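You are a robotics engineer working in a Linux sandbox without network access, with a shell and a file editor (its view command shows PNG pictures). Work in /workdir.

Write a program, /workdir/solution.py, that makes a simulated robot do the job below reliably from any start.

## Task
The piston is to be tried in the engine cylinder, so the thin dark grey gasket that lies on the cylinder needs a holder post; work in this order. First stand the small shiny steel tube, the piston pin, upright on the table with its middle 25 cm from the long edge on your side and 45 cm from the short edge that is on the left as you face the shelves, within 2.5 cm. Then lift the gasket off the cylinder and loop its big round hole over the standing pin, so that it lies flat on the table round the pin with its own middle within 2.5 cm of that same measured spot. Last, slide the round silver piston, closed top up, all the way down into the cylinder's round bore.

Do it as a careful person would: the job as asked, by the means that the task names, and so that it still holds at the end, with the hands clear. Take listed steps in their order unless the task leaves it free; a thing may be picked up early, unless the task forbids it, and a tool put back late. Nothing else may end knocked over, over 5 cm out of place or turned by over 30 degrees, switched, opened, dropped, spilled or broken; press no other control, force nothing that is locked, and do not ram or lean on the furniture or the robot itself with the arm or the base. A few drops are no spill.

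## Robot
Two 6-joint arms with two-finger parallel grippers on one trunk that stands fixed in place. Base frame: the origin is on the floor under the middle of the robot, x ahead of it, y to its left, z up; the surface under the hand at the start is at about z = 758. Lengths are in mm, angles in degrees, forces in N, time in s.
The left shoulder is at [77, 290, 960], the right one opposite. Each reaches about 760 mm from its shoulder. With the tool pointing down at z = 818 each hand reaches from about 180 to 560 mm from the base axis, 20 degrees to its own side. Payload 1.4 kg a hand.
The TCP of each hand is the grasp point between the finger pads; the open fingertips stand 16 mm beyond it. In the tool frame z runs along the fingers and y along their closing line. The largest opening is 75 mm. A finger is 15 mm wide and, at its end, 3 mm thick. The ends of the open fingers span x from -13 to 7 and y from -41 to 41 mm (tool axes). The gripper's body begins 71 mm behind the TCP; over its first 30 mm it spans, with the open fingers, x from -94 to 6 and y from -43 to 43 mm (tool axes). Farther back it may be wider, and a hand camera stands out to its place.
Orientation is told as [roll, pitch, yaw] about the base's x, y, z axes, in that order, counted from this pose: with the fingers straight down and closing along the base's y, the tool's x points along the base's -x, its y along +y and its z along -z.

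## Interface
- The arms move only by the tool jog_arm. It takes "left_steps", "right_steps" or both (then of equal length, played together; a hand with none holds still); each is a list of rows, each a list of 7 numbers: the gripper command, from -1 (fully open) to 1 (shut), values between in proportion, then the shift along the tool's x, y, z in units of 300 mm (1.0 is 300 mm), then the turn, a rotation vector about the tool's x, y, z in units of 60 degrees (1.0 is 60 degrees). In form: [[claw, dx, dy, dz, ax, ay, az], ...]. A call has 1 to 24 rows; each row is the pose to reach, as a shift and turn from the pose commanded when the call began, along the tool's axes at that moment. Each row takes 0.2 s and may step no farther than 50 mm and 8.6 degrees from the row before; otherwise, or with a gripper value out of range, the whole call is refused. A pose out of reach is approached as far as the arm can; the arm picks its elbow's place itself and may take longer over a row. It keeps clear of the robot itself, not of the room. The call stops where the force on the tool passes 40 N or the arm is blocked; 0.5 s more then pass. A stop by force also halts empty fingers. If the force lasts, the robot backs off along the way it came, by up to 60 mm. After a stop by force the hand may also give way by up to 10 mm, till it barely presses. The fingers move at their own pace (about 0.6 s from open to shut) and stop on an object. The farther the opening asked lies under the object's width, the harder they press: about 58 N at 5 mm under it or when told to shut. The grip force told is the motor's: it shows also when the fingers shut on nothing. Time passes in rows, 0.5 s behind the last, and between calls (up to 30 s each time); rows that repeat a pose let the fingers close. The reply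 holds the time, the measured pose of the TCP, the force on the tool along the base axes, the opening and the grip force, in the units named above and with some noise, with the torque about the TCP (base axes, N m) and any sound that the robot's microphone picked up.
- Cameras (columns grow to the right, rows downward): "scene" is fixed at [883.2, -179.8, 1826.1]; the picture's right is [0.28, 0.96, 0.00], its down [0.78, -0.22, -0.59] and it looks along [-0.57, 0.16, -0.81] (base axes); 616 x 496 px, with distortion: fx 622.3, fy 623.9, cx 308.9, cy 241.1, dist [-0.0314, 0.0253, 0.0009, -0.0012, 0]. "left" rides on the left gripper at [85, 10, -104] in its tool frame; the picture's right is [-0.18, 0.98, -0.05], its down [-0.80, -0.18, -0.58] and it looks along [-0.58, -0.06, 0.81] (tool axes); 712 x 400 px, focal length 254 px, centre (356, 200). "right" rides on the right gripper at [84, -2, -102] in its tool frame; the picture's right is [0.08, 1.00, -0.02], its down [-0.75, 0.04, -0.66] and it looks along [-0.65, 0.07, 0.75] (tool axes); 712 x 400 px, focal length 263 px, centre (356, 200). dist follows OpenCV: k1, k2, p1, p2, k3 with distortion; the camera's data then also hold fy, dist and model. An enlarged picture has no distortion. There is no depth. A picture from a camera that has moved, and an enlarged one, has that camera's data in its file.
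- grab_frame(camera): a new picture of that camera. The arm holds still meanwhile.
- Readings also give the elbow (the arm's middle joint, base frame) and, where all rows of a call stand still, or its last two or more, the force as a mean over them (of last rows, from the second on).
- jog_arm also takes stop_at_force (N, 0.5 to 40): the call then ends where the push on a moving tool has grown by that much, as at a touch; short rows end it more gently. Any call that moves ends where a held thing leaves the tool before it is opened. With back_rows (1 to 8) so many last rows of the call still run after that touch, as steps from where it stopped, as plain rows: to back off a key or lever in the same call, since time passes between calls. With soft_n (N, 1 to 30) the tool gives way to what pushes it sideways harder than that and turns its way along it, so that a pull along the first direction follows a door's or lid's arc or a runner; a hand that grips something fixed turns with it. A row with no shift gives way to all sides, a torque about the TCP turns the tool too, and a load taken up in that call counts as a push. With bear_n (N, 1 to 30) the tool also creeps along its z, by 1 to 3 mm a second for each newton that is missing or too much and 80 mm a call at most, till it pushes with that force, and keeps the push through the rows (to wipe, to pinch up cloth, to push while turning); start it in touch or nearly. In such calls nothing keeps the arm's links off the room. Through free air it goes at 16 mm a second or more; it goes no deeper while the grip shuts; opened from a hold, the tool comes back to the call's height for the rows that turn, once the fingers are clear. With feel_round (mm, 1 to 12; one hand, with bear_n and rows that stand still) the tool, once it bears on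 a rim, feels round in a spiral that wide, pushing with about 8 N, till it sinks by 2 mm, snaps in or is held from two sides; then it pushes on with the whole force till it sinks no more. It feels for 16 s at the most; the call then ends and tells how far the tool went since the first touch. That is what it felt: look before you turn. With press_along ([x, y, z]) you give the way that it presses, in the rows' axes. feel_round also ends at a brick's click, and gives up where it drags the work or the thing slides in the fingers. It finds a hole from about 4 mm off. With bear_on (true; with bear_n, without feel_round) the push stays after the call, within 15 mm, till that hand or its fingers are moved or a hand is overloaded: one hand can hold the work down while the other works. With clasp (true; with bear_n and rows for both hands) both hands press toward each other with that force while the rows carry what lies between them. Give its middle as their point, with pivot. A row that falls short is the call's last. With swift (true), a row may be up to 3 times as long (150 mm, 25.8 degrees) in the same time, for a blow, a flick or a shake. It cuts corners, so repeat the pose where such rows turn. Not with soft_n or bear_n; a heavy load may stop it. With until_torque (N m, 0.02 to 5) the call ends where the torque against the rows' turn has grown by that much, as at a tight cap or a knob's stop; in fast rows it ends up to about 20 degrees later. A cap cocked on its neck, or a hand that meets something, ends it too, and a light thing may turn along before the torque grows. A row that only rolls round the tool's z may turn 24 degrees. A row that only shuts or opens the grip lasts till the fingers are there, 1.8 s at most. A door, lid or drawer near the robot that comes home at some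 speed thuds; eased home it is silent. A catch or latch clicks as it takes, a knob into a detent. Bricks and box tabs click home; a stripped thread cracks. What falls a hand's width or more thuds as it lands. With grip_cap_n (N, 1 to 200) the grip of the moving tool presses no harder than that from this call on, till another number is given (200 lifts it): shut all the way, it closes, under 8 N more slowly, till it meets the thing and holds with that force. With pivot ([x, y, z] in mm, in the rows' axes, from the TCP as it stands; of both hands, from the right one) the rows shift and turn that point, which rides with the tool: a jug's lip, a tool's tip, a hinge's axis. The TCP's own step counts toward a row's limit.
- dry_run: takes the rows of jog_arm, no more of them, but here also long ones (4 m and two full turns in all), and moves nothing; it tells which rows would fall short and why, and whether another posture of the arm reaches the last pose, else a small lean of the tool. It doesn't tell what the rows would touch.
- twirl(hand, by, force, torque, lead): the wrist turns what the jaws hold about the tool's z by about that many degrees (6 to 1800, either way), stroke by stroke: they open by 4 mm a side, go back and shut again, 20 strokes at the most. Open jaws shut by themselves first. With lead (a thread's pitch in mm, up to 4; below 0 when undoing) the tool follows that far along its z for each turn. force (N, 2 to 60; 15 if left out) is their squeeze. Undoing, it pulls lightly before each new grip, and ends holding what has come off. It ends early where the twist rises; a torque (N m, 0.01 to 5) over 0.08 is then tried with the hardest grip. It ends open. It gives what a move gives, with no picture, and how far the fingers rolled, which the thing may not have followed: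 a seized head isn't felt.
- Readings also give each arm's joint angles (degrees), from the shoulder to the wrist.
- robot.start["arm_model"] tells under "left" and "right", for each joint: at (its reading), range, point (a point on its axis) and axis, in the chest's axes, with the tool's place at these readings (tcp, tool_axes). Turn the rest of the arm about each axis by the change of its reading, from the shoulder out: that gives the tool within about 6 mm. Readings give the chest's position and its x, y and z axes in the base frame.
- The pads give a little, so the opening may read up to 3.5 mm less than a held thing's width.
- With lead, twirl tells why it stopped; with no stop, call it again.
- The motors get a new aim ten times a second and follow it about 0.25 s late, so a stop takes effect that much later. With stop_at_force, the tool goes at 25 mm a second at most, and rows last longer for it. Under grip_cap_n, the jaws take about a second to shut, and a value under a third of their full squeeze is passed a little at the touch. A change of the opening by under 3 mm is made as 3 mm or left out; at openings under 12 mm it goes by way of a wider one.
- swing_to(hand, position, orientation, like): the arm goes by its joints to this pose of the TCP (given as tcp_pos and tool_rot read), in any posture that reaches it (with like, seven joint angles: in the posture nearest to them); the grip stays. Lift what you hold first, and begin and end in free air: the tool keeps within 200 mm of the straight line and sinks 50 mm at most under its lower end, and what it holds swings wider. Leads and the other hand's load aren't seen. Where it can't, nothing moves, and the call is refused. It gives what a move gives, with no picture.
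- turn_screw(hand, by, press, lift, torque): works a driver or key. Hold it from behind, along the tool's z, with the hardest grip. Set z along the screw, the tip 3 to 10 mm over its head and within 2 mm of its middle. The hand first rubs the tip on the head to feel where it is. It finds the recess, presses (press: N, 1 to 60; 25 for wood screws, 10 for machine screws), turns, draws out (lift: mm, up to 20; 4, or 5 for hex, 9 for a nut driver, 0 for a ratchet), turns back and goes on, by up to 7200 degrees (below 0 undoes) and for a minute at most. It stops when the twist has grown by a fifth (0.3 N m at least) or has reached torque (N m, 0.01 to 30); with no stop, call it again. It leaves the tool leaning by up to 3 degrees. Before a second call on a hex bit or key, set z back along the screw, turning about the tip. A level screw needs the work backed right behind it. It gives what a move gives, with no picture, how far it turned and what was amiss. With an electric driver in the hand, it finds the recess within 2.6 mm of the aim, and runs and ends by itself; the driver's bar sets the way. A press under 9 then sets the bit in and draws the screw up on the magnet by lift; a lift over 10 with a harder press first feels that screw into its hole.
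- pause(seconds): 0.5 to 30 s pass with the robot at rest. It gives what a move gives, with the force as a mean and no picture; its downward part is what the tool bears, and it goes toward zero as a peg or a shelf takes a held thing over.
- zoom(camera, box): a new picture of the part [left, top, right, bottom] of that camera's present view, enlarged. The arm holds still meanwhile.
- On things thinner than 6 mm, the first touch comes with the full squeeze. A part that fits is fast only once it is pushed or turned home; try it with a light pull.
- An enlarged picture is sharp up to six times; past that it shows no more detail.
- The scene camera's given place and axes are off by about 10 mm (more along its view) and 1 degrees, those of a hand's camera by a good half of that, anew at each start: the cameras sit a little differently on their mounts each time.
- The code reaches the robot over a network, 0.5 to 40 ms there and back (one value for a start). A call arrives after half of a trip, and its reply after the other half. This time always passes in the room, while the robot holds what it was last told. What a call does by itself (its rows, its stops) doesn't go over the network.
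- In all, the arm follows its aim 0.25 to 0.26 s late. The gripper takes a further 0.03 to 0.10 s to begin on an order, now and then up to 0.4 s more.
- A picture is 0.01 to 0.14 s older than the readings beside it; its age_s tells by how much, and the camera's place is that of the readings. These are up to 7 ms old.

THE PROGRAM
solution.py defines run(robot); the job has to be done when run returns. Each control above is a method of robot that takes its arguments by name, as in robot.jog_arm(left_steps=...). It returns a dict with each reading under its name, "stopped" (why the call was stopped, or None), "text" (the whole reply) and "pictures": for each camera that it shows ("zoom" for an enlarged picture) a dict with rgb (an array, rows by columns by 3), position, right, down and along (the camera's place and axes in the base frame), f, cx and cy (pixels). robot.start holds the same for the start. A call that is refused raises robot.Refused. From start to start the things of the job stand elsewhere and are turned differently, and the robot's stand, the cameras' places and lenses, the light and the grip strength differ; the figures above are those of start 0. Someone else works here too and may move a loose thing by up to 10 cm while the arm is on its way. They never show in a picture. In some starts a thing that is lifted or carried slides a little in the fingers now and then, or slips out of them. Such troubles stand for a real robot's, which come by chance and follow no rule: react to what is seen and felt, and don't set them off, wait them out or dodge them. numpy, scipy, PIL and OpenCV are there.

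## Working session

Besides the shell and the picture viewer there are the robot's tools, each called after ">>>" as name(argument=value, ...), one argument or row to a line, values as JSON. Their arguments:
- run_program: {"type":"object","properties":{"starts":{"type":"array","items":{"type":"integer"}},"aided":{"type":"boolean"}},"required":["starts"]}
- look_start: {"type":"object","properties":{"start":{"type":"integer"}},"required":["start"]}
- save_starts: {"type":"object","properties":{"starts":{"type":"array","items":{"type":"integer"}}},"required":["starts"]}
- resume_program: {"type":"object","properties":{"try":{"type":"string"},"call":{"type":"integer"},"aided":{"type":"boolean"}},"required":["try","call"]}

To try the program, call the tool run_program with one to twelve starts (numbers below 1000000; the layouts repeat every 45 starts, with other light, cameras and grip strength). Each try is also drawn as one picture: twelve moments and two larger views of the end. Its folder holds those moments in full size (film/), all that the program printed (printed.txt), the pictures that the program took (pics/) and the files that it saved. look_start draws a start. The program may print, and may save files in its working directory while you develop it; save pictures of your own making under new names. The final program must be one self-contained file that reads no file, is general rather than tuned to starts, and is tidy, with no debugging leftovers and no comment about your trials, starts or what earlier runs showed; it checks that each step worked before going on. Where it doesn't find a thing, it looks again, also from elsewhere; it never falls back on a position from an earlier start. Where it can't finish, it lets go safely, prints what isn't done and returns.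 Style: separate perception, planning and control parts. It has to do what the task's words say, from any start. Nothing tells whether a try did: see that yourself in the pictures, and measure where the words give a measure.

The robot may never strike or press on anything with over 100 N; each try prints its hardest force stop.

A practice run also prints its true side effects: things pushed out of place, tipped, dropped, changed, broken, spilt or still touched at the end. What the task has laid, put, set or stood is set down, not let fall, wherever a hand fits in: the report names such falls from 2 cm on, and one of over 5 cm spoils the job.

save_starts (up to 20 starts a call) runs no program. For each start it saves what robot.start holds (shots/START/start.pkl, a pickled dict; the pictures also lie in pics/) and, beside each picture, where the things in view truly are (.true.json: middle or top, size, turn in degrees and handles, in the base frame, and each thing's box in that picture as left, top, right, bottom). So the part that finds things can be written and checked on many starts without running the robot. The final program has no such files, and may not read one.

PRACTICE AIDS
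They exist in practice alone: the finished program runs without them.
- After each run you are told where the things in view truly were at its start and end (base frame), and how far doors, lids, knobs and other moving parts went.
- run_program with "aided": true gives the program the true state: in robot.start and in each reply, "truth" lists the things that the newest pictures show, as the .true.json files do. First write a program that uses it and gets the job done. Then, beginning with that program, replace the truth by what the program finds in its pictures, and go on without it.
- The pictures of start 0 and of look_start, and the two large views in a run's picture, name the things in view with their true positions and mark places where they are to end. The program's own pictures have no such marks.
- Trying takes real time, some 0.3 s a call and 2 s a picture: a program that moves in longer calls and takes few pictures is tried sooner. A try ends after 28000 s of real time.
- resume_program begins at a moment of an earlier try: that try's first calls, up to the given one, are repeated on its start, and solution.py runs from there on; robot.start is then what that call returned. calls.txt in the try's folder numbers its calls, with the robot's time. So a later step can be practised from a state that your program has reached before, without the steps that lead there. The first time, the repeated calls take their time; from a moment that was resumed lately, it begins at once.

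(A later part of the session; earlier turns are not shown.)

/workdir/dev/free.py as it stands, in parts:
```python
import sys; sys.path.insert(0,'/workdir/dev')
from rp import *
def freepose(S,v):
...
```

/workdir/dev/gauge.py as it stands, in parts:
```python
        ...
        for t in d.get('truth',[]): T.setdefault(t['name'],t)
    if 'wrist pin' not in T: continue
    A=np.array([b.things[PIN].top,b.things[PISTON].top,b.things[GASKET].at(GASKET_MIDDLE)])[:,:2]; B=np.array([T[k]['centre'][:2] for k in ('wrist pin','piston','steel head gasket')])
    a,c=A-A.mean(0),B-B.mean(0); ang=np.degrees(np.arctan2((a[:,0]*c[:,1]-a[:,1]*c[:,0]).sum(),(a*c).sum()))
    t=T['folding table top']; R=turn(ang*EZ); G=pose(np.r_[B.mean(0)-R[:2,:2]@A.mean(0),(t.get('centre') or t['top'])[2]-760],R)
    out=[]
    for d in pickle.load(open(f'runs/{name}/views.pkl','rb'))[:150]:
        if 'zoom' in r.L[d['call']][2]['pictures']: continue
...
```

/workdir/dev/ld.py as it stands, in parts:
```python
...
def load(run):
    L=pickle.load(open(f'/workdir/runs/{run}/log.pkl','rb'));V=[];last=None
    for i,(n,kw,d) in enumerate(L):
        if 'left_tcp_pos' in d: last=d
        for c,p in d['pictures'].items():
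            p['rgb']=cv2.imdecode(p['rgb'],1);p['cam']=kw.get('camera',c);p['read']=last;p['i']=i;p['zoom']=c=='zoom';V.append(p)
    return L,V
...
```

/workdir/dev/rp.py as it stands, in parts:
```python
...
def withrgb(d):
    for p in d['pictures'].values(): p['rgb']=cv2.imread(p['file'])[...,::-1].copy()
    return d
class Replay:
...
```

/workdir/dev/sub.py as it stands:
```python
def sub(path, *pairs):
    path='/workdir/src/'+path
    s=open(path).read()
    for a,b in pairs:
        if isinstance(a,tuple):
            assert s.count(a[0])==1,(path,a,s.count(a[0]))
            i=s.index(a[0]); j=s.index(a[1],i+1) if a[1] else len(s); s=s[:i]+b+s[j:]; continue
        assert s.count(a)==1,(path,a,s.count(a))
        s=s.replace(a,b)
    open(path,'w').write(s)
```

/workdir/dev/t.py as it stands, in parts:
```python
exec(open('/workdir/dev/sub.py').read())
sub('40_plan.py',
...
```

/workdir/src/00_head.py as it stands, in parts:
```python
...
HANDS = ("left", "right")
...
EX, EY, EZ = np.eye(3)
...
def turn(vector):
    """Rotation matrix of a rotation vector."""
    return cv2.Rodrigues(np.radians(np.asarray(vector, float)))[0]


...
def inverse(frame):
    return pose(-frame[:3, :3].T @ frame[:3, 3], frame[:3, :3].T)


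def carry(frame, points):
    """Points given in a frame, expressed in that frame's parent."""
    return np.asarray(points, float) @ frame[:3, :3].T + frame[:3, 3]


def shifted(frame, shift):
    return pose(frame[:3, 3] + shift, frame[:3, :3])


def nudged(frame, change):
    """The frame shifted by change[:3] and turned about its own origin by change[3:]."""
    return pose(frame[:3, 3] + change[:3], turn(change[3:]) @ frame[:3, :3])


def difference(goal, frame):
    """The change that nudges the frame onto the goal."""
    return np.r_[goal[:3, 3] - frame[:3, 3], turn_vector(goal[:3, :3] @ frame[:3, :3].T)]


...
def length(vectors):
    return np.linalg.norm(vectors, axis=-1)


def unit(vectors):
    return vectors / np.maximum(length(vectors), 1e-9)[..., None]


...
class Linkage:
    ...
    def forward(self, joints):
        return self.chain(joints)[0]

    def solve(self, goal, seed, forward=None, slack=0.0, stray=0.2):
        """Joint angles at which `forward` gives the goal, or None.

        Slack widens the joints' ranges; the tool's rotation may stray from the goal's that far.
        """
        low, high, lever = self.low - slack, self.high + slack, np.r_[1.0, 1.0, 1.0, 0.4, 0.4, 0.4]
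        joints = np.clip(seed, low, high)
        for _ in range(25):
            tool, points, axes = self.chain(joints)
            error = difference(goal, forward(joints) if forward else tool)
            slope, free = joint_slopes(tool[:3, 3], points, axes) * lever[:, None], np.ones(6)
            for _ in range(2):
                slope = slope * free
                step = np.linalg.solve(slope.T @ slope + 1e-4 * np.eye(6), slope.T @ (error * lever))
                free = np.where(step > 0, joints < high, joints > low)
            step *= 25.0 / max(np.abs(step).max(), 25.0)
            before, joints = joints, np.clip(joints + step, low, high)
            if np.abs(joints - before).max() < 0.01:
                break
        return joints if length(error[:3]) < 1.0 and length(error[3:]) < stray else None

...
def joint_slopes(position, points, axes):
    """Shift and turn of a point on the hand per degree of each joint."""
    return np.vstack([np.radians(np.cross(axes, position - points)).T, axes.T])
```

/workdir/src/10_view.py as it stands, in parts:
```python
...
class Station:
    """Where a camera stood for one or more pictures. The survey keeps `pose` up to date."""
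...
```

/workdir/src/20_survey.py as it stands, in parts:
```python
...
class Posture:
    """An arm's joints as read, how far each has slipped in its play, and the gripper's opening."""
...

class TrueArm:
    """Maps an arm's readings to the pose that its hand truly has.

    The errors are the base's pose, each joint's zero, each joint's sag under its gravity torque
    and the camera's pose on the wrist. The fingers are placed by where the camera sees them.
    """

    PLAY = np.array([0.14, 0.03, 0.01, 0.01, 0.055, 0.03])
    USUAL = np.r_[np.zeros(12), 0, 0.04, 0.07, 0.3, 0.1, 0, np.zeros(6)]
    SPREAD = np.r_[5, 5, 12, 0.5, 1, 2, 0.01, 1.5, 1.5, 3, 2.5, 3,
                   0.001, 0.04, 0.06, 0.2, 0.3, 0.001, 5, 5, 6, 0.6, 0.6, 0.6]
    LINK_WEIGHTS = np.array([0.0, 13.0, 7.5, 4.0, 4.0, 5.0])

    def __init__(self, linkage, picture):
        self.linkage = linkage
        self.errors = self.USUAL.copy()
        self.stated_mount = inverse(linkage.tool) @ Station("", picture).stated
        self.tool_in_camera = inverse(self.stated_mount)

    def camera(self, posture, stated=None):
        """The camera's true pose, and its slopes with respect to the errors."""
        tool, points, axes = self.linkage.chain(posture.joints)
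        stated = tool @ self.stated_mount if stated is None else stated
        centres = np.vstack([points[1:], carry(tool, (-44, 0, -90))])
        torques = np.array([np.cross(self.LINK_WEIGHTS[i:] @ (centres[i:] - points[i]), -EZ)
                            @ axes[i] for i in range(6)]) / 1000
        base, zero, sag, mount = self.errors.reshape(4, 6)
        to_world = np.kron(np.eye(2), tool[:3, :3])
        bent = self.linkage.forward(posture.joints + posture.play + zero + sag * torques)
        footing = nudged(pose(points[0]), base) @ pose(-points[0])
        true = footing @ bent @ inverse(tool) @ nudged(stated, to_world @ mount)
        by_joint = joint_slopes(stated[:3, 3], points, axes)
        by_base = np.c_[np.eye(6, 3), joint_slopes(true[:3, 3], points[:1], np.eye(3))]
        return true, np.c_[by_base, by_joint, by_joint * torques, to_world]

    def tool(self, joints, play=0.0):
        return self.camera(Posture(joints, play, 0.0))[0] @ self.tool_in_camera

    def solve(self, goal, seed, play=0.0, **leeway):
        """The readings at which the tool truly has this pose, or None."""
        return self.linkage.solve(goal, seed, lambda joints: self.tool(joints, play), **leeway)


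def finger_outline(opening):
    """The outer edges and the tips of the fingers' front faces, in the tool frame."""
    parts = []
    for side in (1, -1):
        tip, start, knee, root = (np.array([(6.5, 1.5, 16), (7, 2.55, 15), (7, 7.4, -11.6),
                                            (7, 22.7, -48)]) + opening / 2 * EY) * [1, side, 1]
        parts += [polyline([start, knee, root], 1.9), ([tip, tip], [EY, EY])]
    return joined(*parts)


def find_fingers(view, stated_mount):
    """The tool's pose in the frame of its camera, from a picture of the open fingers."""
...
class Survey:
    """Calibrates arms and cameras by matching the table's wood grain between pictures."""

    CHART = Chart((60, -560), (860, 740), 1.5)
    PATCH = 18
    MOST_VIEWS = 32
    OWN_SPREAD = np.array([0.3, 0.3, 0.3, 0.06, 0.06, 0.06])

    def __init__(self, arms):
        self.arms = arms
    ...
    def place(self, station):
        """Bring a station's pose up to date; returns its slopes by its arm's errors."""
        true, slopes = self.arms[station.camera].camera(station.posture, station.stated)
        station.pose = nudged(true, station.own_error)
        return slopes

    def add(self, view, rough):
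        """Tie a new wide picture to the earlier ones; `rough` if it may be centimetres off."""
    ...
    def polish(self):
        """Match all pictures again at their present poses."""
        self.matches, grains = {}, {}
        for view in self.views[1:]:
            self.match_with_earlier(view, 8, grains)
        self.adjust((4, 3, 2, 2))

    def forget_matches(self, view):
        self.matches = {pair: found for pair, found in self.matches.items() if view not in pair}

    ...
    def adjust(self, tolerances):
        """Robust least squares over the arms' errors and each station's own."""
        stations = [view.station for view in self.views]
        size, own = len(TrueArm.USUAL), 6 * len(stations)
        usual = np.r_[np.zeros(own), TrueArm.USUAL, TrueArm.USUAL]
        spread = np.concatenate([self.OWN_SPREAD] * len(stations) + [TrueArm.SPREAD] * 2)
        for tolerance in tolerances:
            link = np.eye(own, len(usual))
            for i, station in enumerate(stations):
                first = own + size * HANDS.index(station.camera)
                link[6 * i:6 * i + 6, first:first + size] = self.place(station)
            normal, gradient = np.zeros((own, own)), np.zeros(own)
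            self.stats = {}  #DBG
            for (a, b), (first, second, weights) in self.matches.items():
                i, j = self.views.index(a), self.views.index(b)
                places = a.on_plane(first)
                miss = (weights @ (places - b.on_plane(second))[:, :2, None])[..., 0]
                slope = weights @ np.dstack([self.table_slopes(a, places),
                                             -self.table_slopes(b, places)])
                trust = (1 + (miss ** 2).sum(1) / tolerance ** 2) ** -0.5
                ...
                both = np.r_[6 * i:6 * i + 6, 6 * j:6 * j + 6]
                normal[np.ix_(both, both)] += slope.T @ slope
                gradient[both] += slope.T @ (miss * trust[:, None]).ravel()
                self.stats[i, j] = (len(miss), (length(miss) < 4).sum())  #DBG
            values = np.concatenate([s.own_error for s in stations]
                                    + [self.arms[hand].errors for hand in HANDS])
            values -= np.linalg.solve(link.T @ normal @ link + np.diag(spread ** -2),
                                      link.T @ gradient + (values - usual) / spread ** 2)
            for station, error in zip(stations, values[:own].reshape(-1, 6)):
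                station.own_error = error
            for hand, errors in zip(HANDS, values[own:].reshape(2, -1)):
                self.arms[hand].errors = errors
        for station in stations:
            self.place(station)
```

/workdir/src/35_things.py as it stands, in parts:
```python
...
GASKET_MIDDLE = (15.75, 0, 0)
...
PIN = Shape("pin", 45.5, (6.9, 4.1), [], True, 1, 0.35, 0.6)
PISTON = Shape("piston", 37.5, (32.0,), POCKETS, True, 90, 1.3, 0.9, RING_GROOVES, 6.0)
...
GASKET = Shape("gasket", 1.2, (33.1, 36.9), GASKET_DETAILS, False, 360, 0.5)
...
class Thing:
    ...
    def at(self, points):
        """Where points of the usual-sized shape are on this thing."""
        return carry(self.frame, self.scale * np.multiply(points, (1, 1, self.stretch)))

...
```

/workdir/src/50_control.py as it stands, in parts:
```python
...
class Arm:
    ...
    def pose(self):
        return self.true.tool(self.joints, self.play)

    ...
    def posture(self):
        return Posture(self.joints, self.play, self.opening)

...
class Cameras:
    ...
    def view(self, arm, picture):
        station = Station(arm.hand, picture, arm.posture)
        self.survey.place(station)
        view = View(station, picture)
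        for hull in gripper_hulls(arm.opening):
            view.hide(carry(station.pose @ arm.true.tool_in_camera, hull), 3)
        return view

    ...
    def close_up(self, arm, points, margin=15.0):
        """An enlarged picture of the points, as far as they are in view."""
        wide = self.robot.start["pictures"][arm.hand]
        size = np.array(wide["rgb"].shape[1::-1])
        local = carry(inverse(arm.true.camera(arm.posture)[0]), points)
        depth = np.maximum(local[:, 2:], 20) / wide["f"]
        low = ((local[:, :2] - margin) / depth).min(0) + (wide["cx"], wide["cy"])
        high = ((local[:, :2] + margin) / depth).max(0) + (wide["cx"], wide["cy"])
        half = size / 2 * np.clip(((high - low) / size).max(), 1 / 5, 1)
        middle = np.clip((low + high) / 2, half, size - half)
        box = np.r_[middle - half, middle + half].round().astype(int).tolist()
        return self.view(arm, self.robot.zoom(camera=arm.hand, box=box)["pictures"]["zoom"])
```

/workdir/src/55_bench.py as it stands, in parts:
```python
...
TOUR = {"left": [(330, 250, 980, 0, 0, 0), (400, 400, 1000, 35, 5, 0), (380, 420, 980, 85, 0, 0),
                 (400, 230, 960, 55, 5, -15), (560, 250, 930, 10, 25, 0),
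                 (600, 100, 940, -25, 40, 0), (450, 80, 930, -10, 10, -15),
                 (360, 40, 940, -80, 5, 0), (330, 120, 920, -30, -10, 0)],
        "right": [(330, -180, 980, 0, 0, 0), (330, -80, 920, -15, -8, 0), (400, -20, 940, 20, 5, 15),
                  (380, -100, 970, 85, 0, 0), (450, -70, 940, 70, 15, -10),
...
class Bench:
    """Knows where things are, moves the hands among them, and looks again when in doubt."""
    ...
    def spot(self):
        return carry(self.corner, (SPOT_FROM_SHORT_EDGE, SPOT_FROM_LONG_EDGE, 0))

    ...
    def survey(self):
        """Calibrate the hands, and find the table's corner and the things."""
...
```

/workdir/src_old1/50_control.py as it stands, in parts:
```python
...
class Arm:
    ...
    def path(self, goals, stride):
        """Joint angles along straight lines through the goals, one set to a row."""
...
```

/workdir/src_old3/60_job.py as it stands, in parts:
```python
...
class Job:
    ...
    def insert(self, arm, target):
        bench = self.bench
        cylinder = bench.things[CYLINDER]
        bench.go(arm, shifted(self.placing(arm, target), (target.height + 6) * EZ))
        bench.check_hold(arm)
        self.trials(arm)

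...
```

```bash
cd /workdir && python3 - <<'E'
exec(open('dev/sub.py').read())
sub('00_head.py',
('''    def solve(self, goal, seed, forward=None, slack=0.0, stray=0.2):
        """Joint angles at which `forward` gives the goal, or None.
''','''    def solve(self, goal, seed, chain=None, slack=0.0, stray=0.2):
        """Joint angles at which this chain, or the one given, has the tool at the goal; or None.
'''),
('''            tool, points, axes = self.chain(joints)
            error = difference(goal, forward(joints) if forward else tool)
''','''            tool, points, axes = (chain or self.chain)(joints)
            error = difference(goal, tool)
'''))
sub('20_survey.py',
(('class TrueArm:','def finger_outline'),'''class TrueArm:
    """Maps an arm's readings to the pose that its hand truly has.

    The errors are the base's pose, each joint's zero, each joint's sag under its gravity torque
    and the camera's pose on the wrist. The fingers are placed by where the camera sees them.

    The base's error includes a shift that makes up for the wrist's pitch. Apart from its height,
    it acts only as far as a slight flexing of the elbow takes it up, so it fades at full stretch.
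    """

    PLAY = np.array([0.14, 0.03, 0.01, 0.01, 0.055, 0.03])
    USUAL = np.r_[0, 0, 0, 0, -0.95, 0, np.zeros(6), 0, 0.05, 0.055, 0.35, 0.4, 0, np.zeros(6)]
    SPREAD = np.r_[2, 3.5, 12, 0.3, 0.4, 1.2, 1.2, 0.8, 0.8, 3.5, 2.5, 3,
                   0.001, 0.02, 0.03, 0.12, 0.2, 0.001, 5, 5, 6, 0.6, 0.6, 0.6]
    LINK_WEIGHTS = np.array([0.0, 13.0, 7.5, 4.0, 4.0, 5.0])
    SHIFT_PER_PITCH, MOST_FLEX = 4.0, 8.3
    FADING = np.array([1, 1, 0, 1, 1, 1])

    def __init__(self, linkage, picture):
        self.linkage = linkage
        self.errors = self.USUAL.copy()
        self.stated_mount = inverse(linkage.tool) @ Station("", picture).stated
        self.tool_in_camera = inverse(self.stated_mount)

    @property
    def base_error(self):
        base, zero = self.errors.reshape(4, 6)[:2]
        return self.FADING * base + np.eye(6)[0] * self.SHIFT_PER_PITCH * zero[3]

    def footing(self, share):
        base = self.linkage.points[0]
        return nudged(pose(base), share * self.base_error) @ pose(-base)

    def flexing(self, points, axes):
        """How much longer the base's error makes the arm, and how much flexing could make it."""
        shoulder, elbow, wrist = points[1:4]
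        span = length(wrist - shoulder)
        needed = length(carry(self.footing(1), wrist) - shoulder) - span or 1e-6
        flexed = elbow + turn(-np.sign(needed) * self.MOST_FLEX * axes[2]) @ (wrist - elbow)
        return needed, length(flexed - shoulder) - span

    def torques(self, tool, points, axes):
        centres = np.vstack([points[1:], carry(tool, (-44, 0, -90))])
        levers = np.array([self.LINK_WEIGHTS[i:] @ (centres[i:] - points[i]) for i in range(6)])
        return (np.cross(levers, -EZ) * axes).sum(1) / 1000

    def camera(self, posture, stated=None):
        """The camera's true pose."""
        tool, points, axes = chain = self.linkage.chain(posture.joints)
        base, zero, sag, mount = self.errors.reshape(4, 6)
        bent = self.linkage.forward(posture.joints + posture.play + zero + sag * self.torques(*chain))
        needed, possible = self.flexing(points, axes)
        footing = shifted(self.footing(np.clip(possible / needed, 0, 1)), base[2] * EZ)
        stated_mount = self.stated_mount if stated is None else inverse(tool) @ stated
        return footing @ bent @ nudged(stated_mount, mount)

    def slopes(self, posture):
        """How the camera's true pose changes with each of the errors."""
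        tool, points, axes = chain = self.linkage.chain(posture.joints)
        eye = carry(tool, self.stated_mount[:3, 3])
        by_base, at_wrist = (np.c_[np.eye(6, 3), joint_slopes(place, points[:1], np.eye(3))]
                             for place in (eye, points[3]))
        needed, possible = self.flexing(points, axes)
        if possible / needed < 1:
            lengthening = unit(points[3] - points[1]) @ at_wrist[:3] / needed
            by_base -= np.outer(by_base @ self.base_error, lengthening)
            by_base = np.where(self.FADING, by_base * max(possible / needed, 0), np.eye(6))
        by_joint = joint_slopes(eye, points, axes)
        by_zero = by_joint + self.SHIFT_PER_PITCH * np.outer(by_base[:, 0], np.eye(6)[3])
        return np.c_[by_base, by_zero, by_joint * self.torques(*chain), np.kron(np.eye(2), tool[:3, :3])]

    def tool(self, joints, play=0.0):
        return self.camera(Posture(joints, play, 0.0)) @ self.tool_in_camera

    def chain(self, joints, play=0.0):
        """The tool's true pose, and the joints' axes as they lie with the elbow flexed."""
        needed, possible = self.flexing(*self.linkage.chain(joints)[1:])
        flex = max(-self.MOST_FLEX * needed / max(abs(needed), abs(possible)), 18 - joints[2])
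        flexed, points, axes = self.linkage.chain(joints + flex * np.array([0, -0.5, 1, -0.5, 0, 0]))
        tool = self.tool(joints, play)
        return tool, points + (tool - flexed)[:3, 3], axes

    def solve(self, goal, seed, play=0.0, **leeway):
        """The readings at which the tool truly has this pose, or None."""
        return self.linkage.solve(goal, seed, lambda joints: self.chain(joints, play), **leeway)


'''),
('''        """Bring a station's pose up to date; returns its slopes by its arm's errors."""
        true, slopes = self.arms[station.camera].camera(station.posture, station.stated)
        station.pose = nudged(true, station.own_error)
        return slopes
''','''        """Bring a station's pose up to date."""
        true = self.arms[station.camera].camera(station.posture, station.stated)
        station.pose = nudged(true, station.own_error)
'''),
('''                link[6 * i:6 * i + 6, first:first + size] = self.place(station)
''','''                link[6 * i:6 * i + 6, first:first + size] = self.arms[station.camera].slopes(station.posture)
'''),
('''            for station, error in zip(stations, values[:own].reshape(-1, 6)):
                station.own_error = error
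            for hand, errors in zip(HANDS, values[own:].reshape(2, -1)):
                self.arms[hand].errors = errors
        for station in stations:
            self.place(station)
''','''            for hand, errors in zip(HANDS, values[own:].reshape(2, -1)):
                self.arms[hand].errors = errors
            for station, error in zip(stations, values[:own].reshape(-1, 6)):
                station.own_error = error
                self.place(station)
'''))
sub('50_control.py',('arm.true.camera(arm.posture)[0]','arm.true.camera(arm.posture)'))
E
cat > dev/pred.py <<'E'
import sys; sys.path.insert(0,'/workdir/dev')
names=sys.argv[1:]; sys.argv=sys.argv[:1]
from free import *
def gauge(b,r):
    T={}
    for n,k,d in r.L[:35]:
        for t in d.get('truth',[]): T.setdefault(t['name'],t)
    if 'wrist pin' not in T or len(b.things)<4: return 'none'
    A=np.array([b.things[PIN].top,b.things[PISTON].top,b.things[GASKET].at(GASKET_MIDDLE)])[:,:2]; B=np.array([T[k]['centre'][:2] for k in ('wrist pin','piston','steel head gasket')])
    a,c=A-A.mean(0),B-B.mean(0); ang=np.degrees(np.arctan2((a[:,0]*c[:,1]-a[:,1]*c[:,0]).sum(),(a*c).sum())); R=turn(ang*EZ)[:2,:2]
    t=T['folding table top']; Q=turn(t['yaw']*EZ)[:2,:2]; goal=np.array((t.get('centre') or t['top'])[:2])+Q@[-455,-205]
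    return f"g {ang:.1f} {(B.mean(0)-R@A.mean(0)).round()} res {length(a@R.T-c).max():.1f} spot {((R@(b.spot[:2]-A.mean(0))+B.mean(0)-goal)@Q).round()} pin {b.things[PIN].support:.2f}"
for name in names:
    r=Replay(name); b=Bench(r)
    if int(name[:3])<39: TOUR['left']=TOUR['left'][:9]; TOUR['right']=TOUR['right'][:7]
    calls=[d for d in pickle.load(open(f'runs/{name}/views.pkl','rb')) if 'zoom' not in r.L[d['call']][2]['pictures']]
    def see(d):
        a=b.arms[HANDS.index(d['camera'])]; a.joints,a.play,a.opening=d['posture']; return b.cameras.view(a,withrgb(r.L[d['call']][2])['pictures'][a.hand])
    S=b.cameras.survey; N=len(TOUR['left'])+len(TOUR['right'])
    def tour():
        for d in calls[:N]: S.add(see(d),True)
        S.polish(); return list(S.views)
    b.tour=tour
    try: b.survey()
    except Setback: pass
    s=name+' '+gauge(b,r)
    for a in b.arms:
        for d in sorted([d for d in calls[N:] if d['camera']==a.hand],key=lambda d:d['posture'][0][2])[:1]:
            v=see(d); e,n=freepose(S,v); S.add(v,True); S.views.pop(); S.forget_matches(v); e2,n=freepose(S,see(d))
            s+=f" | {a.hand[0]} {a.joints[2]:.0f} {e[:3].round()} -> {length(e2[:3]):.1f}"
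    print(s,flush=True)
E
(python3 dev/pred.py 037_start50 037_start26 036_start19 034_start3 037_start25 034_start7 036_start29 > /tmp/o1 &  python3 dev/pred.py 037_start20 036_start12 037_start22 034_start17 037_start23 034_start1 034_start5 > /tmp/o2; wait); cat /tmp/o1 /tmp/o2
```

```text
037_start50 g 0.2 [0. 1.] res 0.4 spot [-1. -6.] pin 0.77 | l 16 [5. 5. 1.] -> 0.4 | r 33 [-0.  1.  0.] -> 0.8
037_start26 g -0.2 [-0.  0.] res 0.4 spot [-5. -2.] pin 0.73 | l 23 [ 1. -3.  4.] -> 0.9 | r 36 [ 3. -1.  2.] -> 0.1
036_start19 g 0.5 [3. 1.] res 0.6 spot [-4. -4.] pin 0.58 | l 46 [ 0. -1.  0.] -> 0.5 | r 21 [-0. -2.  1.] -> 0.5
034_start3 g -0.0 [-1.  1.] res 0.2 spot [-1. -6.] pin 0.78 | l 22 [-2. -8. -1.] -> 0.2 | r 45 [-1. -0.  0.] -> 0.5
037_start25 g -0.1 [ 1. -1.] res 0.5 spot [-3.  0.] pin 0.71 | l 41 [-0.  2. -1.] -> 1.6 | r 25 [-0. -0. -0.] -> 0.1
034_start7 g 0.1 [ 2. -2.] res 0.2 spot [-2.  0.] pin 0.85 | l 19 [0. 1. 8.] -> 5.8 | r 39 [ 1. -1.  1.] -> 1.0
036_start29 g 0.0 [-0.  1.] res 0.4 spot [-2. -4.] pin 0.81 | l 49 [-0.  1.  0.] -> 0.4 | r 27 [2. 2. 5.] -> 0.7
037_start20 g -0.4 [-0.  5.] res 0.6 spot [-6. -1.] pin 0.92 | l 53 [-1. -1.  0.] -> 1.0 | r 22 [ 1. -1.  4.] -> 0.7
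036_start12 g 0.1 [1. 3.] res 0.9 spot [-5. -2.] pin 0.80 | l 52 [-1.  0.  0.] -> 0.6 | r 29 [-3.  4.  2.] -> 0.8
037_start22 g 0.2 [-0. -1.] res 1.1 spot [-5. -2.] pin 0.70 | l 31 [ 0.  0. -1.] -> 0.6 | r 26 [ 0. -1.  2.] -> 0.7
034_start17 g -0.2 [-1. -3.] res 0.6 spot [-3.  2.] pin 0.78 | l 37 [-0. -0.  0.] -> 0.3 | r 33 [ 4.  1. -1.] -> 0.2
037_start23 g -0.1 [0. 1.] res 0.3 spot [-4. -1.] pin 0.78 | l 47 [1. 2. 1.] -> 1.6 | r 22 [ 1. -3. -0.] -> 2.0
034_start1 g 0.1 [-2. -1.] res 0.6 spot [-5.  2.] pin 0.77 | l 20 [2. 0. 7.] -> 0.9 | r 32 [ 3.  3. -3.] -> 0.7
034_start5 g 0.2 [-2. -1.] res 0.3 spot [-1. -6.] pin 0.83 | l 48 [ 1.  2. -1.] -> 0.5 | r 19 [ 3. -4. -0.] -> 0.6
```

```bash
cd /workdir && cat > /tmp/c.py <<'E'
import sys; sys.path.insert(0,'/workdir/dev')
names=sys.argv[1:]; sys.argv=sys.argv[:1]
from free import *
def mk(al,cap,floor):
    def flexing(self, points, axes):
        shoulder, elbow, wrist = points[1:4]
        span = length(wrist - shoulder)
        needed = length(carry(self.footing(1), wrist) - shoulder) - span or 1e-6
        r=lambda a: length(elbow + turn(-np.sign(needed) * a * axes[2]) @ (wrist - elbow)-shoulder)
        return needed, np.sign(needed)*np.hypot(max(np.sign(needed)*(r(cap*(al+.5))-r(cap*(al-.5))),0),floor)
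    return flexing
for name in names:
    r=Replay(name); b=Bench(r)
    for a in b.arms: b.cameras.find_fingers(a)
    calls=[d for d in pickle.load(open(f'runs/{name}/views.pkl','rb')) if 'zoom' not in r.L[d['call']][2]['pictures']]
    def see(d):
        a=b.arms[HANDS.index(d['camera'])]; a.joints,a.play,a.opening=d['posture']; return b.cameras.view(a,withrgb(r.L[d['call']][2])['pictures'][a.hand])
    S=b.cameras.survey; TrueArm.flexing=mk(.5,8.3,0); ex=[]
    for d in sorted(calls[16:],key=lambda d:-d['posture'][0][2]):
        if d['posture'][0][2]<46 and not any(e['camera']==d['camera'] and np.abs(e['posture'][0]-d['posture'][0]).max()<3 for e in ex): ex.append(d)
    for d in calls[:16]+ex[-12:]: S.add(see(d),True)
    S.polish(); o=[]; E=[a.true.errors for a in b.arms]; O=[v.station.own_error for v in S.views]
    for h in ((.5,8.3,0),(.5,8.3,1.5),(.5,8.3,3),(0,8.3,0),(0,8.3,2),(.25,8.3,1),(.5,7,1.5),(.5,9.5,1.5),(1,8.3,2)):
        TrueArm.flexing=mk(*h)
        for a,e in zip(b.arms,E): a.true.errors=e
        for v,e in zip(S.views,O): v.station.own_error=e; S.place(v.station)
        S.adjust((10,6,3,2,2,2)); o.append(sum(((v.station.own_error/S.OWN_SPREAD)**2).sum() for v in S.views)+sum((((a.true.errors-TrueArm.USUAL)/TrueArm.SPREAD)**2).sum() for a in b.arms))
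    print(name,len(S.views),np.array(o).round(),flush=True)
    pickle.dump(E,open(f'/tmp/err_{name}.pkl','wb'))
E
(python3 /tmp/c.py 037_start50 037_start26 036_start19 034_start3 037_start25 034_start7 036_start29 > /tmp/o1 &  python3 /tmp/c.py 037_start20 036_start12 037_start22 034_start17 037_start23 034_start1 034_start5 > /tmp/o2; wait); cat /tmp/o1 /tmp/o2; python3 -c "
import pickle,glob,numpy as np
np.set_printoptions(precision=2,suppress=True)
E=np.vstack([pickle.load(open(f,'rb')) for f in glob.glob('/tmp/err_*')]); print(E.mean(0).reshape(4,6)); print(E.std(0).reshape(4,6)); print(E[::2].mean(0)[:12],E[1::2].mean(0)[:12]); print(np.corrcoef(E[:,[1,5,6,10,3]].T))"
```

```text
037_start50 28 [420. 407. 392. 451. 379. 408. 395. 462. 416.]
037_start26 22 [317. 315. 312. 314. 315. 314. 324. 315. 329.]
036_start19 20 [331. 327. 332. 327. 324. 328. 390. 323. 340.]
034_start3 25 [234. 237. 248. 229. 236. 232. 258. 236. 249.]
037_start25 21 [278. 278. 278. 278. 278. 278. 278. 278. 278.]
034_start7 22 [605. 486. 476. 507. 490. 497. 485. 486. 476.]
036_start29 20 [350. 352. 357. 345. 347. 348. 362. 345. 366.]
037_start20 18 [269. 247. 243. 241. 236. 243. 243. 268. 271.]
036_start12 20 [392. 396. 410. 387. 393. 391. 439. 369. 412.]
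037_start22 21 [291. 290. 290. 283. 282. 286. 311. 304. 302.]
034_start17 21 [245. 246. 247. 244. 245. 245. 253. 249. 249.]
037_start23 19 [342. 342. 342. 342. 342. 342. 342. 342. 342.]
034_start1 26 [301. 301. 302. 299. 299. 300. 298. 315. 306.]
034_start5 24 [313. 312. 303. 319. 307. 311. 304. 312. 304.]
[[-1.11 -0.23 -5.65  0.02 -0.93 -0.08]
 [ 0.03  0.05 -0.23  0.2  -0.78 -0.1 ]
 [ 0.    0.04  0.04  0.35  0.82 -0.  ]
 [-1.4   0.81 -0.25  0.04 -0.07  0.  ]]
[[2.11 3.02 5.25 0.15 0.28 0.68]
 [0.62 0.38 0.41 2.57 1.2  2.36]
 [0.   0.01 0.01 0.07 0.19 0.  ]
 [4.42 3.68 5.05 0.24 0.3  0.13]]
[-0.59  1.07 -3.8   0.08 -0.96  0.18 -0.02  0.21 -0.22 -0.71 -0.9  -0.72] [-1.64 -1.54 -7.51 -0.05 -0.9  -0.33  0.07 -0.1  -0.23  1.11 -0.67  0.53]
[[ 1.    0.2  -0.15 -0.31  0.56]
 [ 0.2   1.   -0.09 -0.14  0.21]
 [-0.15 -0.09  1.    0.44 -0.11]
 [-0.31 -0.14  0.44  1.   -0.27]
 [ 0.56  0.21 -0.11 -0.27  1.  ]]
```

```bash
cd /workdir && wc -l src/*.py && cat build.sh && cat src/20_survey.py
```

```text
   170 src/00_head.py
   273 src/10_view.py
   278 src/20_survey.py
    52 src/30_table.py
   469 src/35_things.py
   326 src/40_plan.py
   237 src/50_control.py
   212 src/55_bench.py
   340 src/60_job.py
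  2357 total
#!/bin/bash
# build.sh dev [extra.py] | final
cd /workdir
if [ "$1" = final ]; then cat src/*.py | grep -v '#DBG' > solution.py; else cat src/*.py $2 dev/wrap.py > solution.py; fi
python3 -m py_compile solution.py && wc -l solution.py
# ======================================================================================
# Perception: where the hands and cameras truly are
# ======================================================================================

@dataclass
class Posture:
    """An arm's joints as read, how far each has slipped in its play, and the gripper's opening."""

    joints: np.ndarray
    play: np.ndarray
    opening: float


class TrueArm:
    """Maps an arm's readings to the pose that its hand truly has.

    The errors are the base's pose, each joint's zero, each joint's sag under its gravity torque
    and the camera's pose on the wrist. The fingers are placed by where the camera sees them.

    The base's error includes a shift that makes up for the wrist's pitch. Apart from its height,
    it acts only as far as a slight flexing of the elbow takes it up, so it fades at full stretch.
    """

    PLAY = np.array([0.14, 0.03, 0.01, 0.01, 0.055, 0.03])
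    USUAL = np.r_[0, 0, 0, 0, -0.95, 0, np.zeros(6), 0, 0.05, 0.055, 0.35, 0.4, 0, np.zeros(6)]
    SPREAD = np.r_[2, 3.5, 12, 0.3, 0.4, 1.2, 1.2, 0.8, 0.8, 3.5, 2.5, 3,
                   0.001, 0.02, 0.03, 0.12, 0.2, 0.001, 5, 5, 6, 0.6, 0.6, 0.6]
    LINK_WEIGHTS = np.array([0.0, 13.0, 7.5, 4.0, 4.0, 5.0])
    SHIFT_PER_PITCH, MOST_FLEX = 4.0, 8.3
    FADING = np.array([1, 1, 0, 1, 1, 1])

    def __init__(self, linkage, picture):
        self.linkage = linkage
        self.errors = self.USUAL.copy()
        self.stated_mount = inverse(linkage.tool) @ Station("", picture).stated
        self.tool_in_camera = inverse(self.stated_mount)

    @property
    def base_error(self):
        base, zero = self.errors.reshape(4, 6)[:2]
        return self.FADING * base + np.eye(6)[0] * self.SHIFT_PER_PITCH * zero[3]

    def footing(self, share):
        base = self.linkage.points[0]
        return nudged(pose(base), share * self.base_error) @ pose(-base)

    def flexing(self, points, axes):
        """How much longer the base's error makes the arm, and how much flexing could make it."""
        shoulder, elbow, wrist = points[1:4]
        span = length(wrist - shoulder)
        needed = length(carry(self.footing(1), wrist) - shoulder) - span or 1e-6
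        flexed = elbow + turn(-np.sign(needed) * self.MOST_FLEX * axes[2]) @ (wrist - elbow)
        return needed, length(flexed - shoulder) - span

    def torques(self, tool, points, axes):
        centres = np.vstack([points[1:], carry(tool, (-44, 0, -90))])
        levers = np.array([self.LINK_WEIGHTS[i:] @ (centres[i:] - points[i]) for i in range(6)])
        return (np.cross(levers, -EZ) * axes).sum(1) / 1000

    def camera(self, posture, stated=None):
        """The camera's true pose."""
        tool, points, axes = chain = self.linkage.chain(posture.joints)
        base, zero, sag, mount = self.errors.reshape(4, 6)
        bent = self.linkage.forward(posture.joints + posture.play + zero + sag * self.torques(*chain))
        needed, possible = self.flexing(points, axes)
        footing = shifted(self.footing(np.clip(possible / needed, 0, 1)), base[2] * EZ)
        stated_mount = self.stated_mount if stated is None else inverse(tool) @ stated
        return footing @ bent @ nudged(stated_mount, mount)

    def slopes(self, posture):
        """How the camera's true pose changes with each of the errors."""
        tool, points, axes = chain = self.linkage.chain(posture.joints)
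        eye = carry(tool, self.stated_mount[:3, 3])
        by_base, at_wrist = (np.c_[np.eye(6, 3), joint_slopes(place, points[:1], np.eye(3))]
                             for place in (eye, points[3]))
        needed, possible = self.flexing(points, axes)
        if possible / needed < 1:
            lengthening = unit(points[3] - points[1]) @ at_wrist[:3] / needed
            by_base -= np.outer(by_base @ self.base_error, lengthening)
            by_base = np.where(self.FADING, by_base * max(possible / needed, 0), np.eye(6))
        by_joint = joint_slopes(eye, points, axes)
        by_zero = by_joint + self.SHIFT_PER_PITCH * np.outer(by_base[:, 0], np.eye(6)[3])
        return np.c_[by_base, by_zero, by_joint * self.torques(*chain), np.kron(np.eye(2), tool[:3, :3])]

    def tool(self, joints, play=0.0):
        return self.camera(Posture(joints, play, 0.0)) @ self.tool_in_camera

    def chain(self, joints, play=0.0):
        """The tool's true pose, and the joints' axes as they lie with the elbow flexed."""
        needed, possible = self.flexing(*self.linkage.chain(joints)[1:])
        flex = max(-self.MOST_FLEX * needed / max(abs(needed), abs(possible)), 18 - joints[2])
        flexed, points, axes = self.linkage.chain(joints + flex * np.array([0, -0.5, 1, -0.5, 0, 0]))
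        tool = self.tool(joints, play)
        return tool, points + (tool - flexed)[:3, 3], axes

    def solve(self, goal, seed, play=0.0, **leeway):
        """The readings at which the tool truly has this pose, or None."""
        return self.linkage.solve(goal, seed, lambda joints: self.chain(joints, play), **leeway)


def finger_outline(opening):
    """The outer edges and the tips of the fingers' front faces, in the tool frame."""
    parts = []
    for side in (1, -1):
        tip, start, knee, root = (np.array([(6.5, 1.5, 16), (7, 2.55, 15), (7, 7.4, -11.6),
                                            (7, 22.7, -48)]) + opening / 2 * EY) * [1, side, 1]
        parts += [polyline([start, knee, root], 1.9), ([tip, tip], [EY, EY])]
    return joined(*parts)


def find_fingers(view, stated_mount):
    """The tool's pose in the frame of its camera, from a picture of the open fingers."""
    points, tangents = finger_outline(MAX_OPENING)
    stated = view.station.pose @ inverse(stated_mount)

    def outline(change, _=None):
        tool = stated @ nudged(np.eye(4), change)
        return carry(tool, points), tangents @ tool[:3, :3].T, np.ones(len(points), bool)

    sight, axes = unit(16 * EZ - stated_mount[:3, 3]), stated[:3, :3]
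    grid = itertools.product(np.arange(-14, 14.1, 2), np.arange(-14, 14.1, 0.7), range(-18, 19, 2))
    shifts = np.array(list(grid)) @ np.array([np.cross(EY, sight), EY, sight]) @ axes.T
    shift = best_shift(view, carry(stated, points[::2]), tangents[::2] @ axes.T, shifts, 0.06)
    change, shares = fit_edges([view], outline, np.r_[shift @ axes, 0, 0, 0],
                               [5, 5, 5, 0.4, 0.3, 0.4], (2, 2, 1, 0.7, 0.5))
    dbg('fingers', change, shares[:, 1])  #DBG
    if shares[0, 1] < 0.5:
        raise Setback("a hand's camera does not show its fingers")
    return inverse(stated_mount) @ nudged(np.eye(4), change)


class Survey:
    """Calibrates arms and cameras by matching the table's wood grain between pictures."""

    CHART = Chart((60, -560), (860, 740), 1.5)
    PATCH = 18
    MOST_VIEWS = 32
    OWN_SPREAD = np.array([0.3, 0.3, 0.3, 0.06, 0.06, 0.06])

    def __init__(self, arms):
        self.arms = arms
        self.views, self.matches = [], {}

    def place(self, station):
        """Bring a station's pose up to date."""
        true = self.arms[station.camera].camera(station.posture, station.stated)
        station.pose = nudged(true, station.own_error)

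    def add(self, view, rough):
        """Tie a new wide picture to the earlier ones; `rough` if it may be centimetres off."""
        if len(self.views) == self.MOST_VIEWS:
            self.forget_matches(self.views.pop(self.MOST_VIEWS // 2))
        self.views.append(view)
        for reach in (26, 14, 7) if rough else (7,):
            self.forget_matches(view)
            self.match_with_earlier(view, reach, {})
            self.adjust((30, 15, 8, 4, 3) if reach > 20 else (6, 3, 2))

    def polish(self):
        """Match all pictures again at their present poses."""
        self.matches, grains = {}, {}
        for view in self.views[1:]:
            self.match_with_earlier(view, 8, grains)
        self.adjust((4, 3, 2, 2))

    def forget_matches(self, view):
        self.matches = {pair: found for pair, found in self.matches.items() if view not in pair}

    def grain(self, view):
        """The band-passed grain on the chart, and where it is free of other things."""
        cover = self.CHART.cover(view, view.free & (view.rgb.max(2) < 250), 4.0)
        tone = self.CHART.draw(view, cv2.GaussianBlur(view.tone[..., 0], (0, 0), 0.6))

        def band(mask):
            fine, coarse = (cv2.GaussianBlur(tone * mask, (0, 0), s)
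                            / (cv2.GaussianBlur(mask, (0, 0), s) + 1e-6) for s in (1, 4))
            return (fine - coarse) * mask

        plain = cover & (np.abs(band(np.float32(cover))) < 0.16)
        plain = cv2.erode(np.float32(plain), np.ones((7, 7)))
        return np.float16(band(plain)), np.uint8(plain)

    def bare_places(self, radius, stride=20):
        """Places round which more than one picture shows nothing but a plain surface."""
        rooms = [cv2.distanceTransform(self.grain(view)[1], cv2.DIST_L2, 3)[::stride, ::stride]
                 for view in self.views]
        bare = np.sum(self.CHART.cell * np.array(rooms) > radius, 0) > 1
        return self.CHART.places(stride * np.argwhere(bare)[:, ::-1])

    def partners(self, view, count=6):
        """The earlier pictures that share the most table with this one."""
        columns, rows = (np.arange(0, n, 24) for n in self.CHART.size)
        places = self.CHART.places(np.dstack(np.meshgrid(columns, rows)))

        def near(other):
            return other.shows(places) & (length(places - other.eye) < 2 * other.lens[0, 0])

        own, earlier = near(view), self.views[:self.views.index(view)]
        return sorted(earlier, key=lambda other: -(own & near(other)).sum())[:count]

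    def match_with_earlier(self, view, reach, grains):
        for other in self.partners(view):
            for key in {view, other} - set(grains):
                grains[key] = self.grain(key)
            found = self.match(grains[other], grains[view], reach)
            if len(found) >= 5:
                first, second, weights = map(np.array, zip(*found))
                self.matches[other, view] = (other.project(self.CHART.places(first)),
                                             view.project(self.CHART.places(second)), weights)

    def match(self, first, second, reach, stride=22):
        """Pairs of cells with the same grain, each with a weight that is low along the grain."""
        half, rim, found = self.PATCH, self.PATCH + reach, []
        shared = cv2.boxFilter(first[1] * second[1], cv2.CV_32F, (2 * half + 1,) * 2)
        for row, column in np.argwhere(shared[rim:-rim:stride, rim:-rim:stride] > 0.9) * stride + rim:
            patch = first[0][row - half:row + half + 1, column - half:column + half + 1]
            area = second[0][row - rim:row + rim + 1, column - rim:column + rim + 1]
            likeness = cv2.matchTemplate(np.float32(area), np.float32(patch), cv2.TM_CCOEFF_NORMED)
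            _, best, _, (u, v) = cv2.minMaxLoc(likeness)
            if best < 0.65 or min(u, v) == 0 or max(u, v) == 2 * reach:
                continue
            n = likeness[v - 1:v + 2, u - 1:u + 2].astype(float)
            mixed = (n[0, 2] + n[2, 0] - n[0, 0] - n[2, 2]) / 4
            bend = np.array([[2 * best - n[1, 0] - n[1, 2], mixed],
                             [mixed, 2 * best - n[0, 1] - n[2, 1]]])
            sharpness, directions = np.linalg.eigh(bend)
            if sharpness[0] > 1e-4:
                rest = np.linalg.solve(bend, [(n[1, 2] - n[1, 0]) / 2, (n[2, 1] - n[0, 1]) / 2])
                noise = self.CHART.cell * np.sqrt((1 - best) / sharpness / 40 + 0.08 ** 2)
                found.append(((column, row), np.clip(rest, -1, 1) + (column + u, row + v) - reach,
                              directions.T / noise[:, None]))
        return found

    @staticmethod
    def table_slopes(view, places):
        """How the table points under fixed pixels move with the camera's shift and turn."""
        rays = places - view.eye
        moves = np.concatenate([np.broadcast_to(np.eye(3), (len(rays), 3, 3)),
                                np.radians(np.cross(np.eye(3), rays[:, None]))], 1)
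        moves = moves - moves[..., 2:] * (rays / rays[:, 2:])[:, None]
        return moves[..., :2].transpose(0, 2, 1)

    def adjust(self, tolerances):
        """Robust least squares over the arms' errors and each station's own."""
        stations = [view.station for view in self.views]
        size, own = len(TrueArm.USUAL), 6 * len(stations)
        usual = np.r_[np.zeros(own), TrueArm.USUAL, TrueArm.USUAL]
        spread = np.concatenate([self.OWN_SPREAD] * len(stations) + [TrueArm.SPREAD] * 2)
        for tolerance in tolerances:
            link = np.eye(own, len(usual))
            for i, station in enumerate(stations):
                first = own + size * HANDS.index(station.camera)
                link[6 * i:6 * i + 6, first:first + size] = self.arms[station.camera].slopes(station.posture)
            normal, gradient = np.zeros((own, own)), np.zeros(own)
            self.stats = {}  #DBG
            for (a, b), (first, second, weights) in self.matches.items():
                i, j = self.views.index(a), self.views.index(b)
                places = a.on_plane(first)
                miss = (weights @ (places - b.on_plane(second))[:, :2, None])[..., 0]
                slope = weights @ np.dstack([self.table_slopes(a, places),
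                                             -self.table_slopes(b, places)])
                trust = (1 + (miss ** 2).sum(1) / tolerance ** 2) ** -0.5
                slope = (slope * trust[:, None, None]).reshape(-1, 12)
                both = np.r_[6 * i:6 * i + 6, 6 * j:6 * j + 6]
                normal[np.ix_(both, both)] += slope.T @ slope
                gradient[both] += slope.T @ (miss * trust[:, None]).ravel()
                self.stats[i, j] = (len(miss), (length(miss) < 4).sum())  #DBG
            values = np.concatenate([s.own_error for s in stations]
                                    + [self.arms[hand].errors for hand in HANDS])
            values -= np.linalg.solve(link.T @ normal @ link + np.diag(spread ** -2),
                                      link.T @ gradient + (values - usual) / spread ** 2)
            for hand, errors in zip(HANDS, values[own:].reshape(2, -1)):
                self.arms[hand].errors = errors
            for station, error in zip(stations, values[:own].reshape(-1, 6)):
                station.own_error = error
                self.place(station)
```

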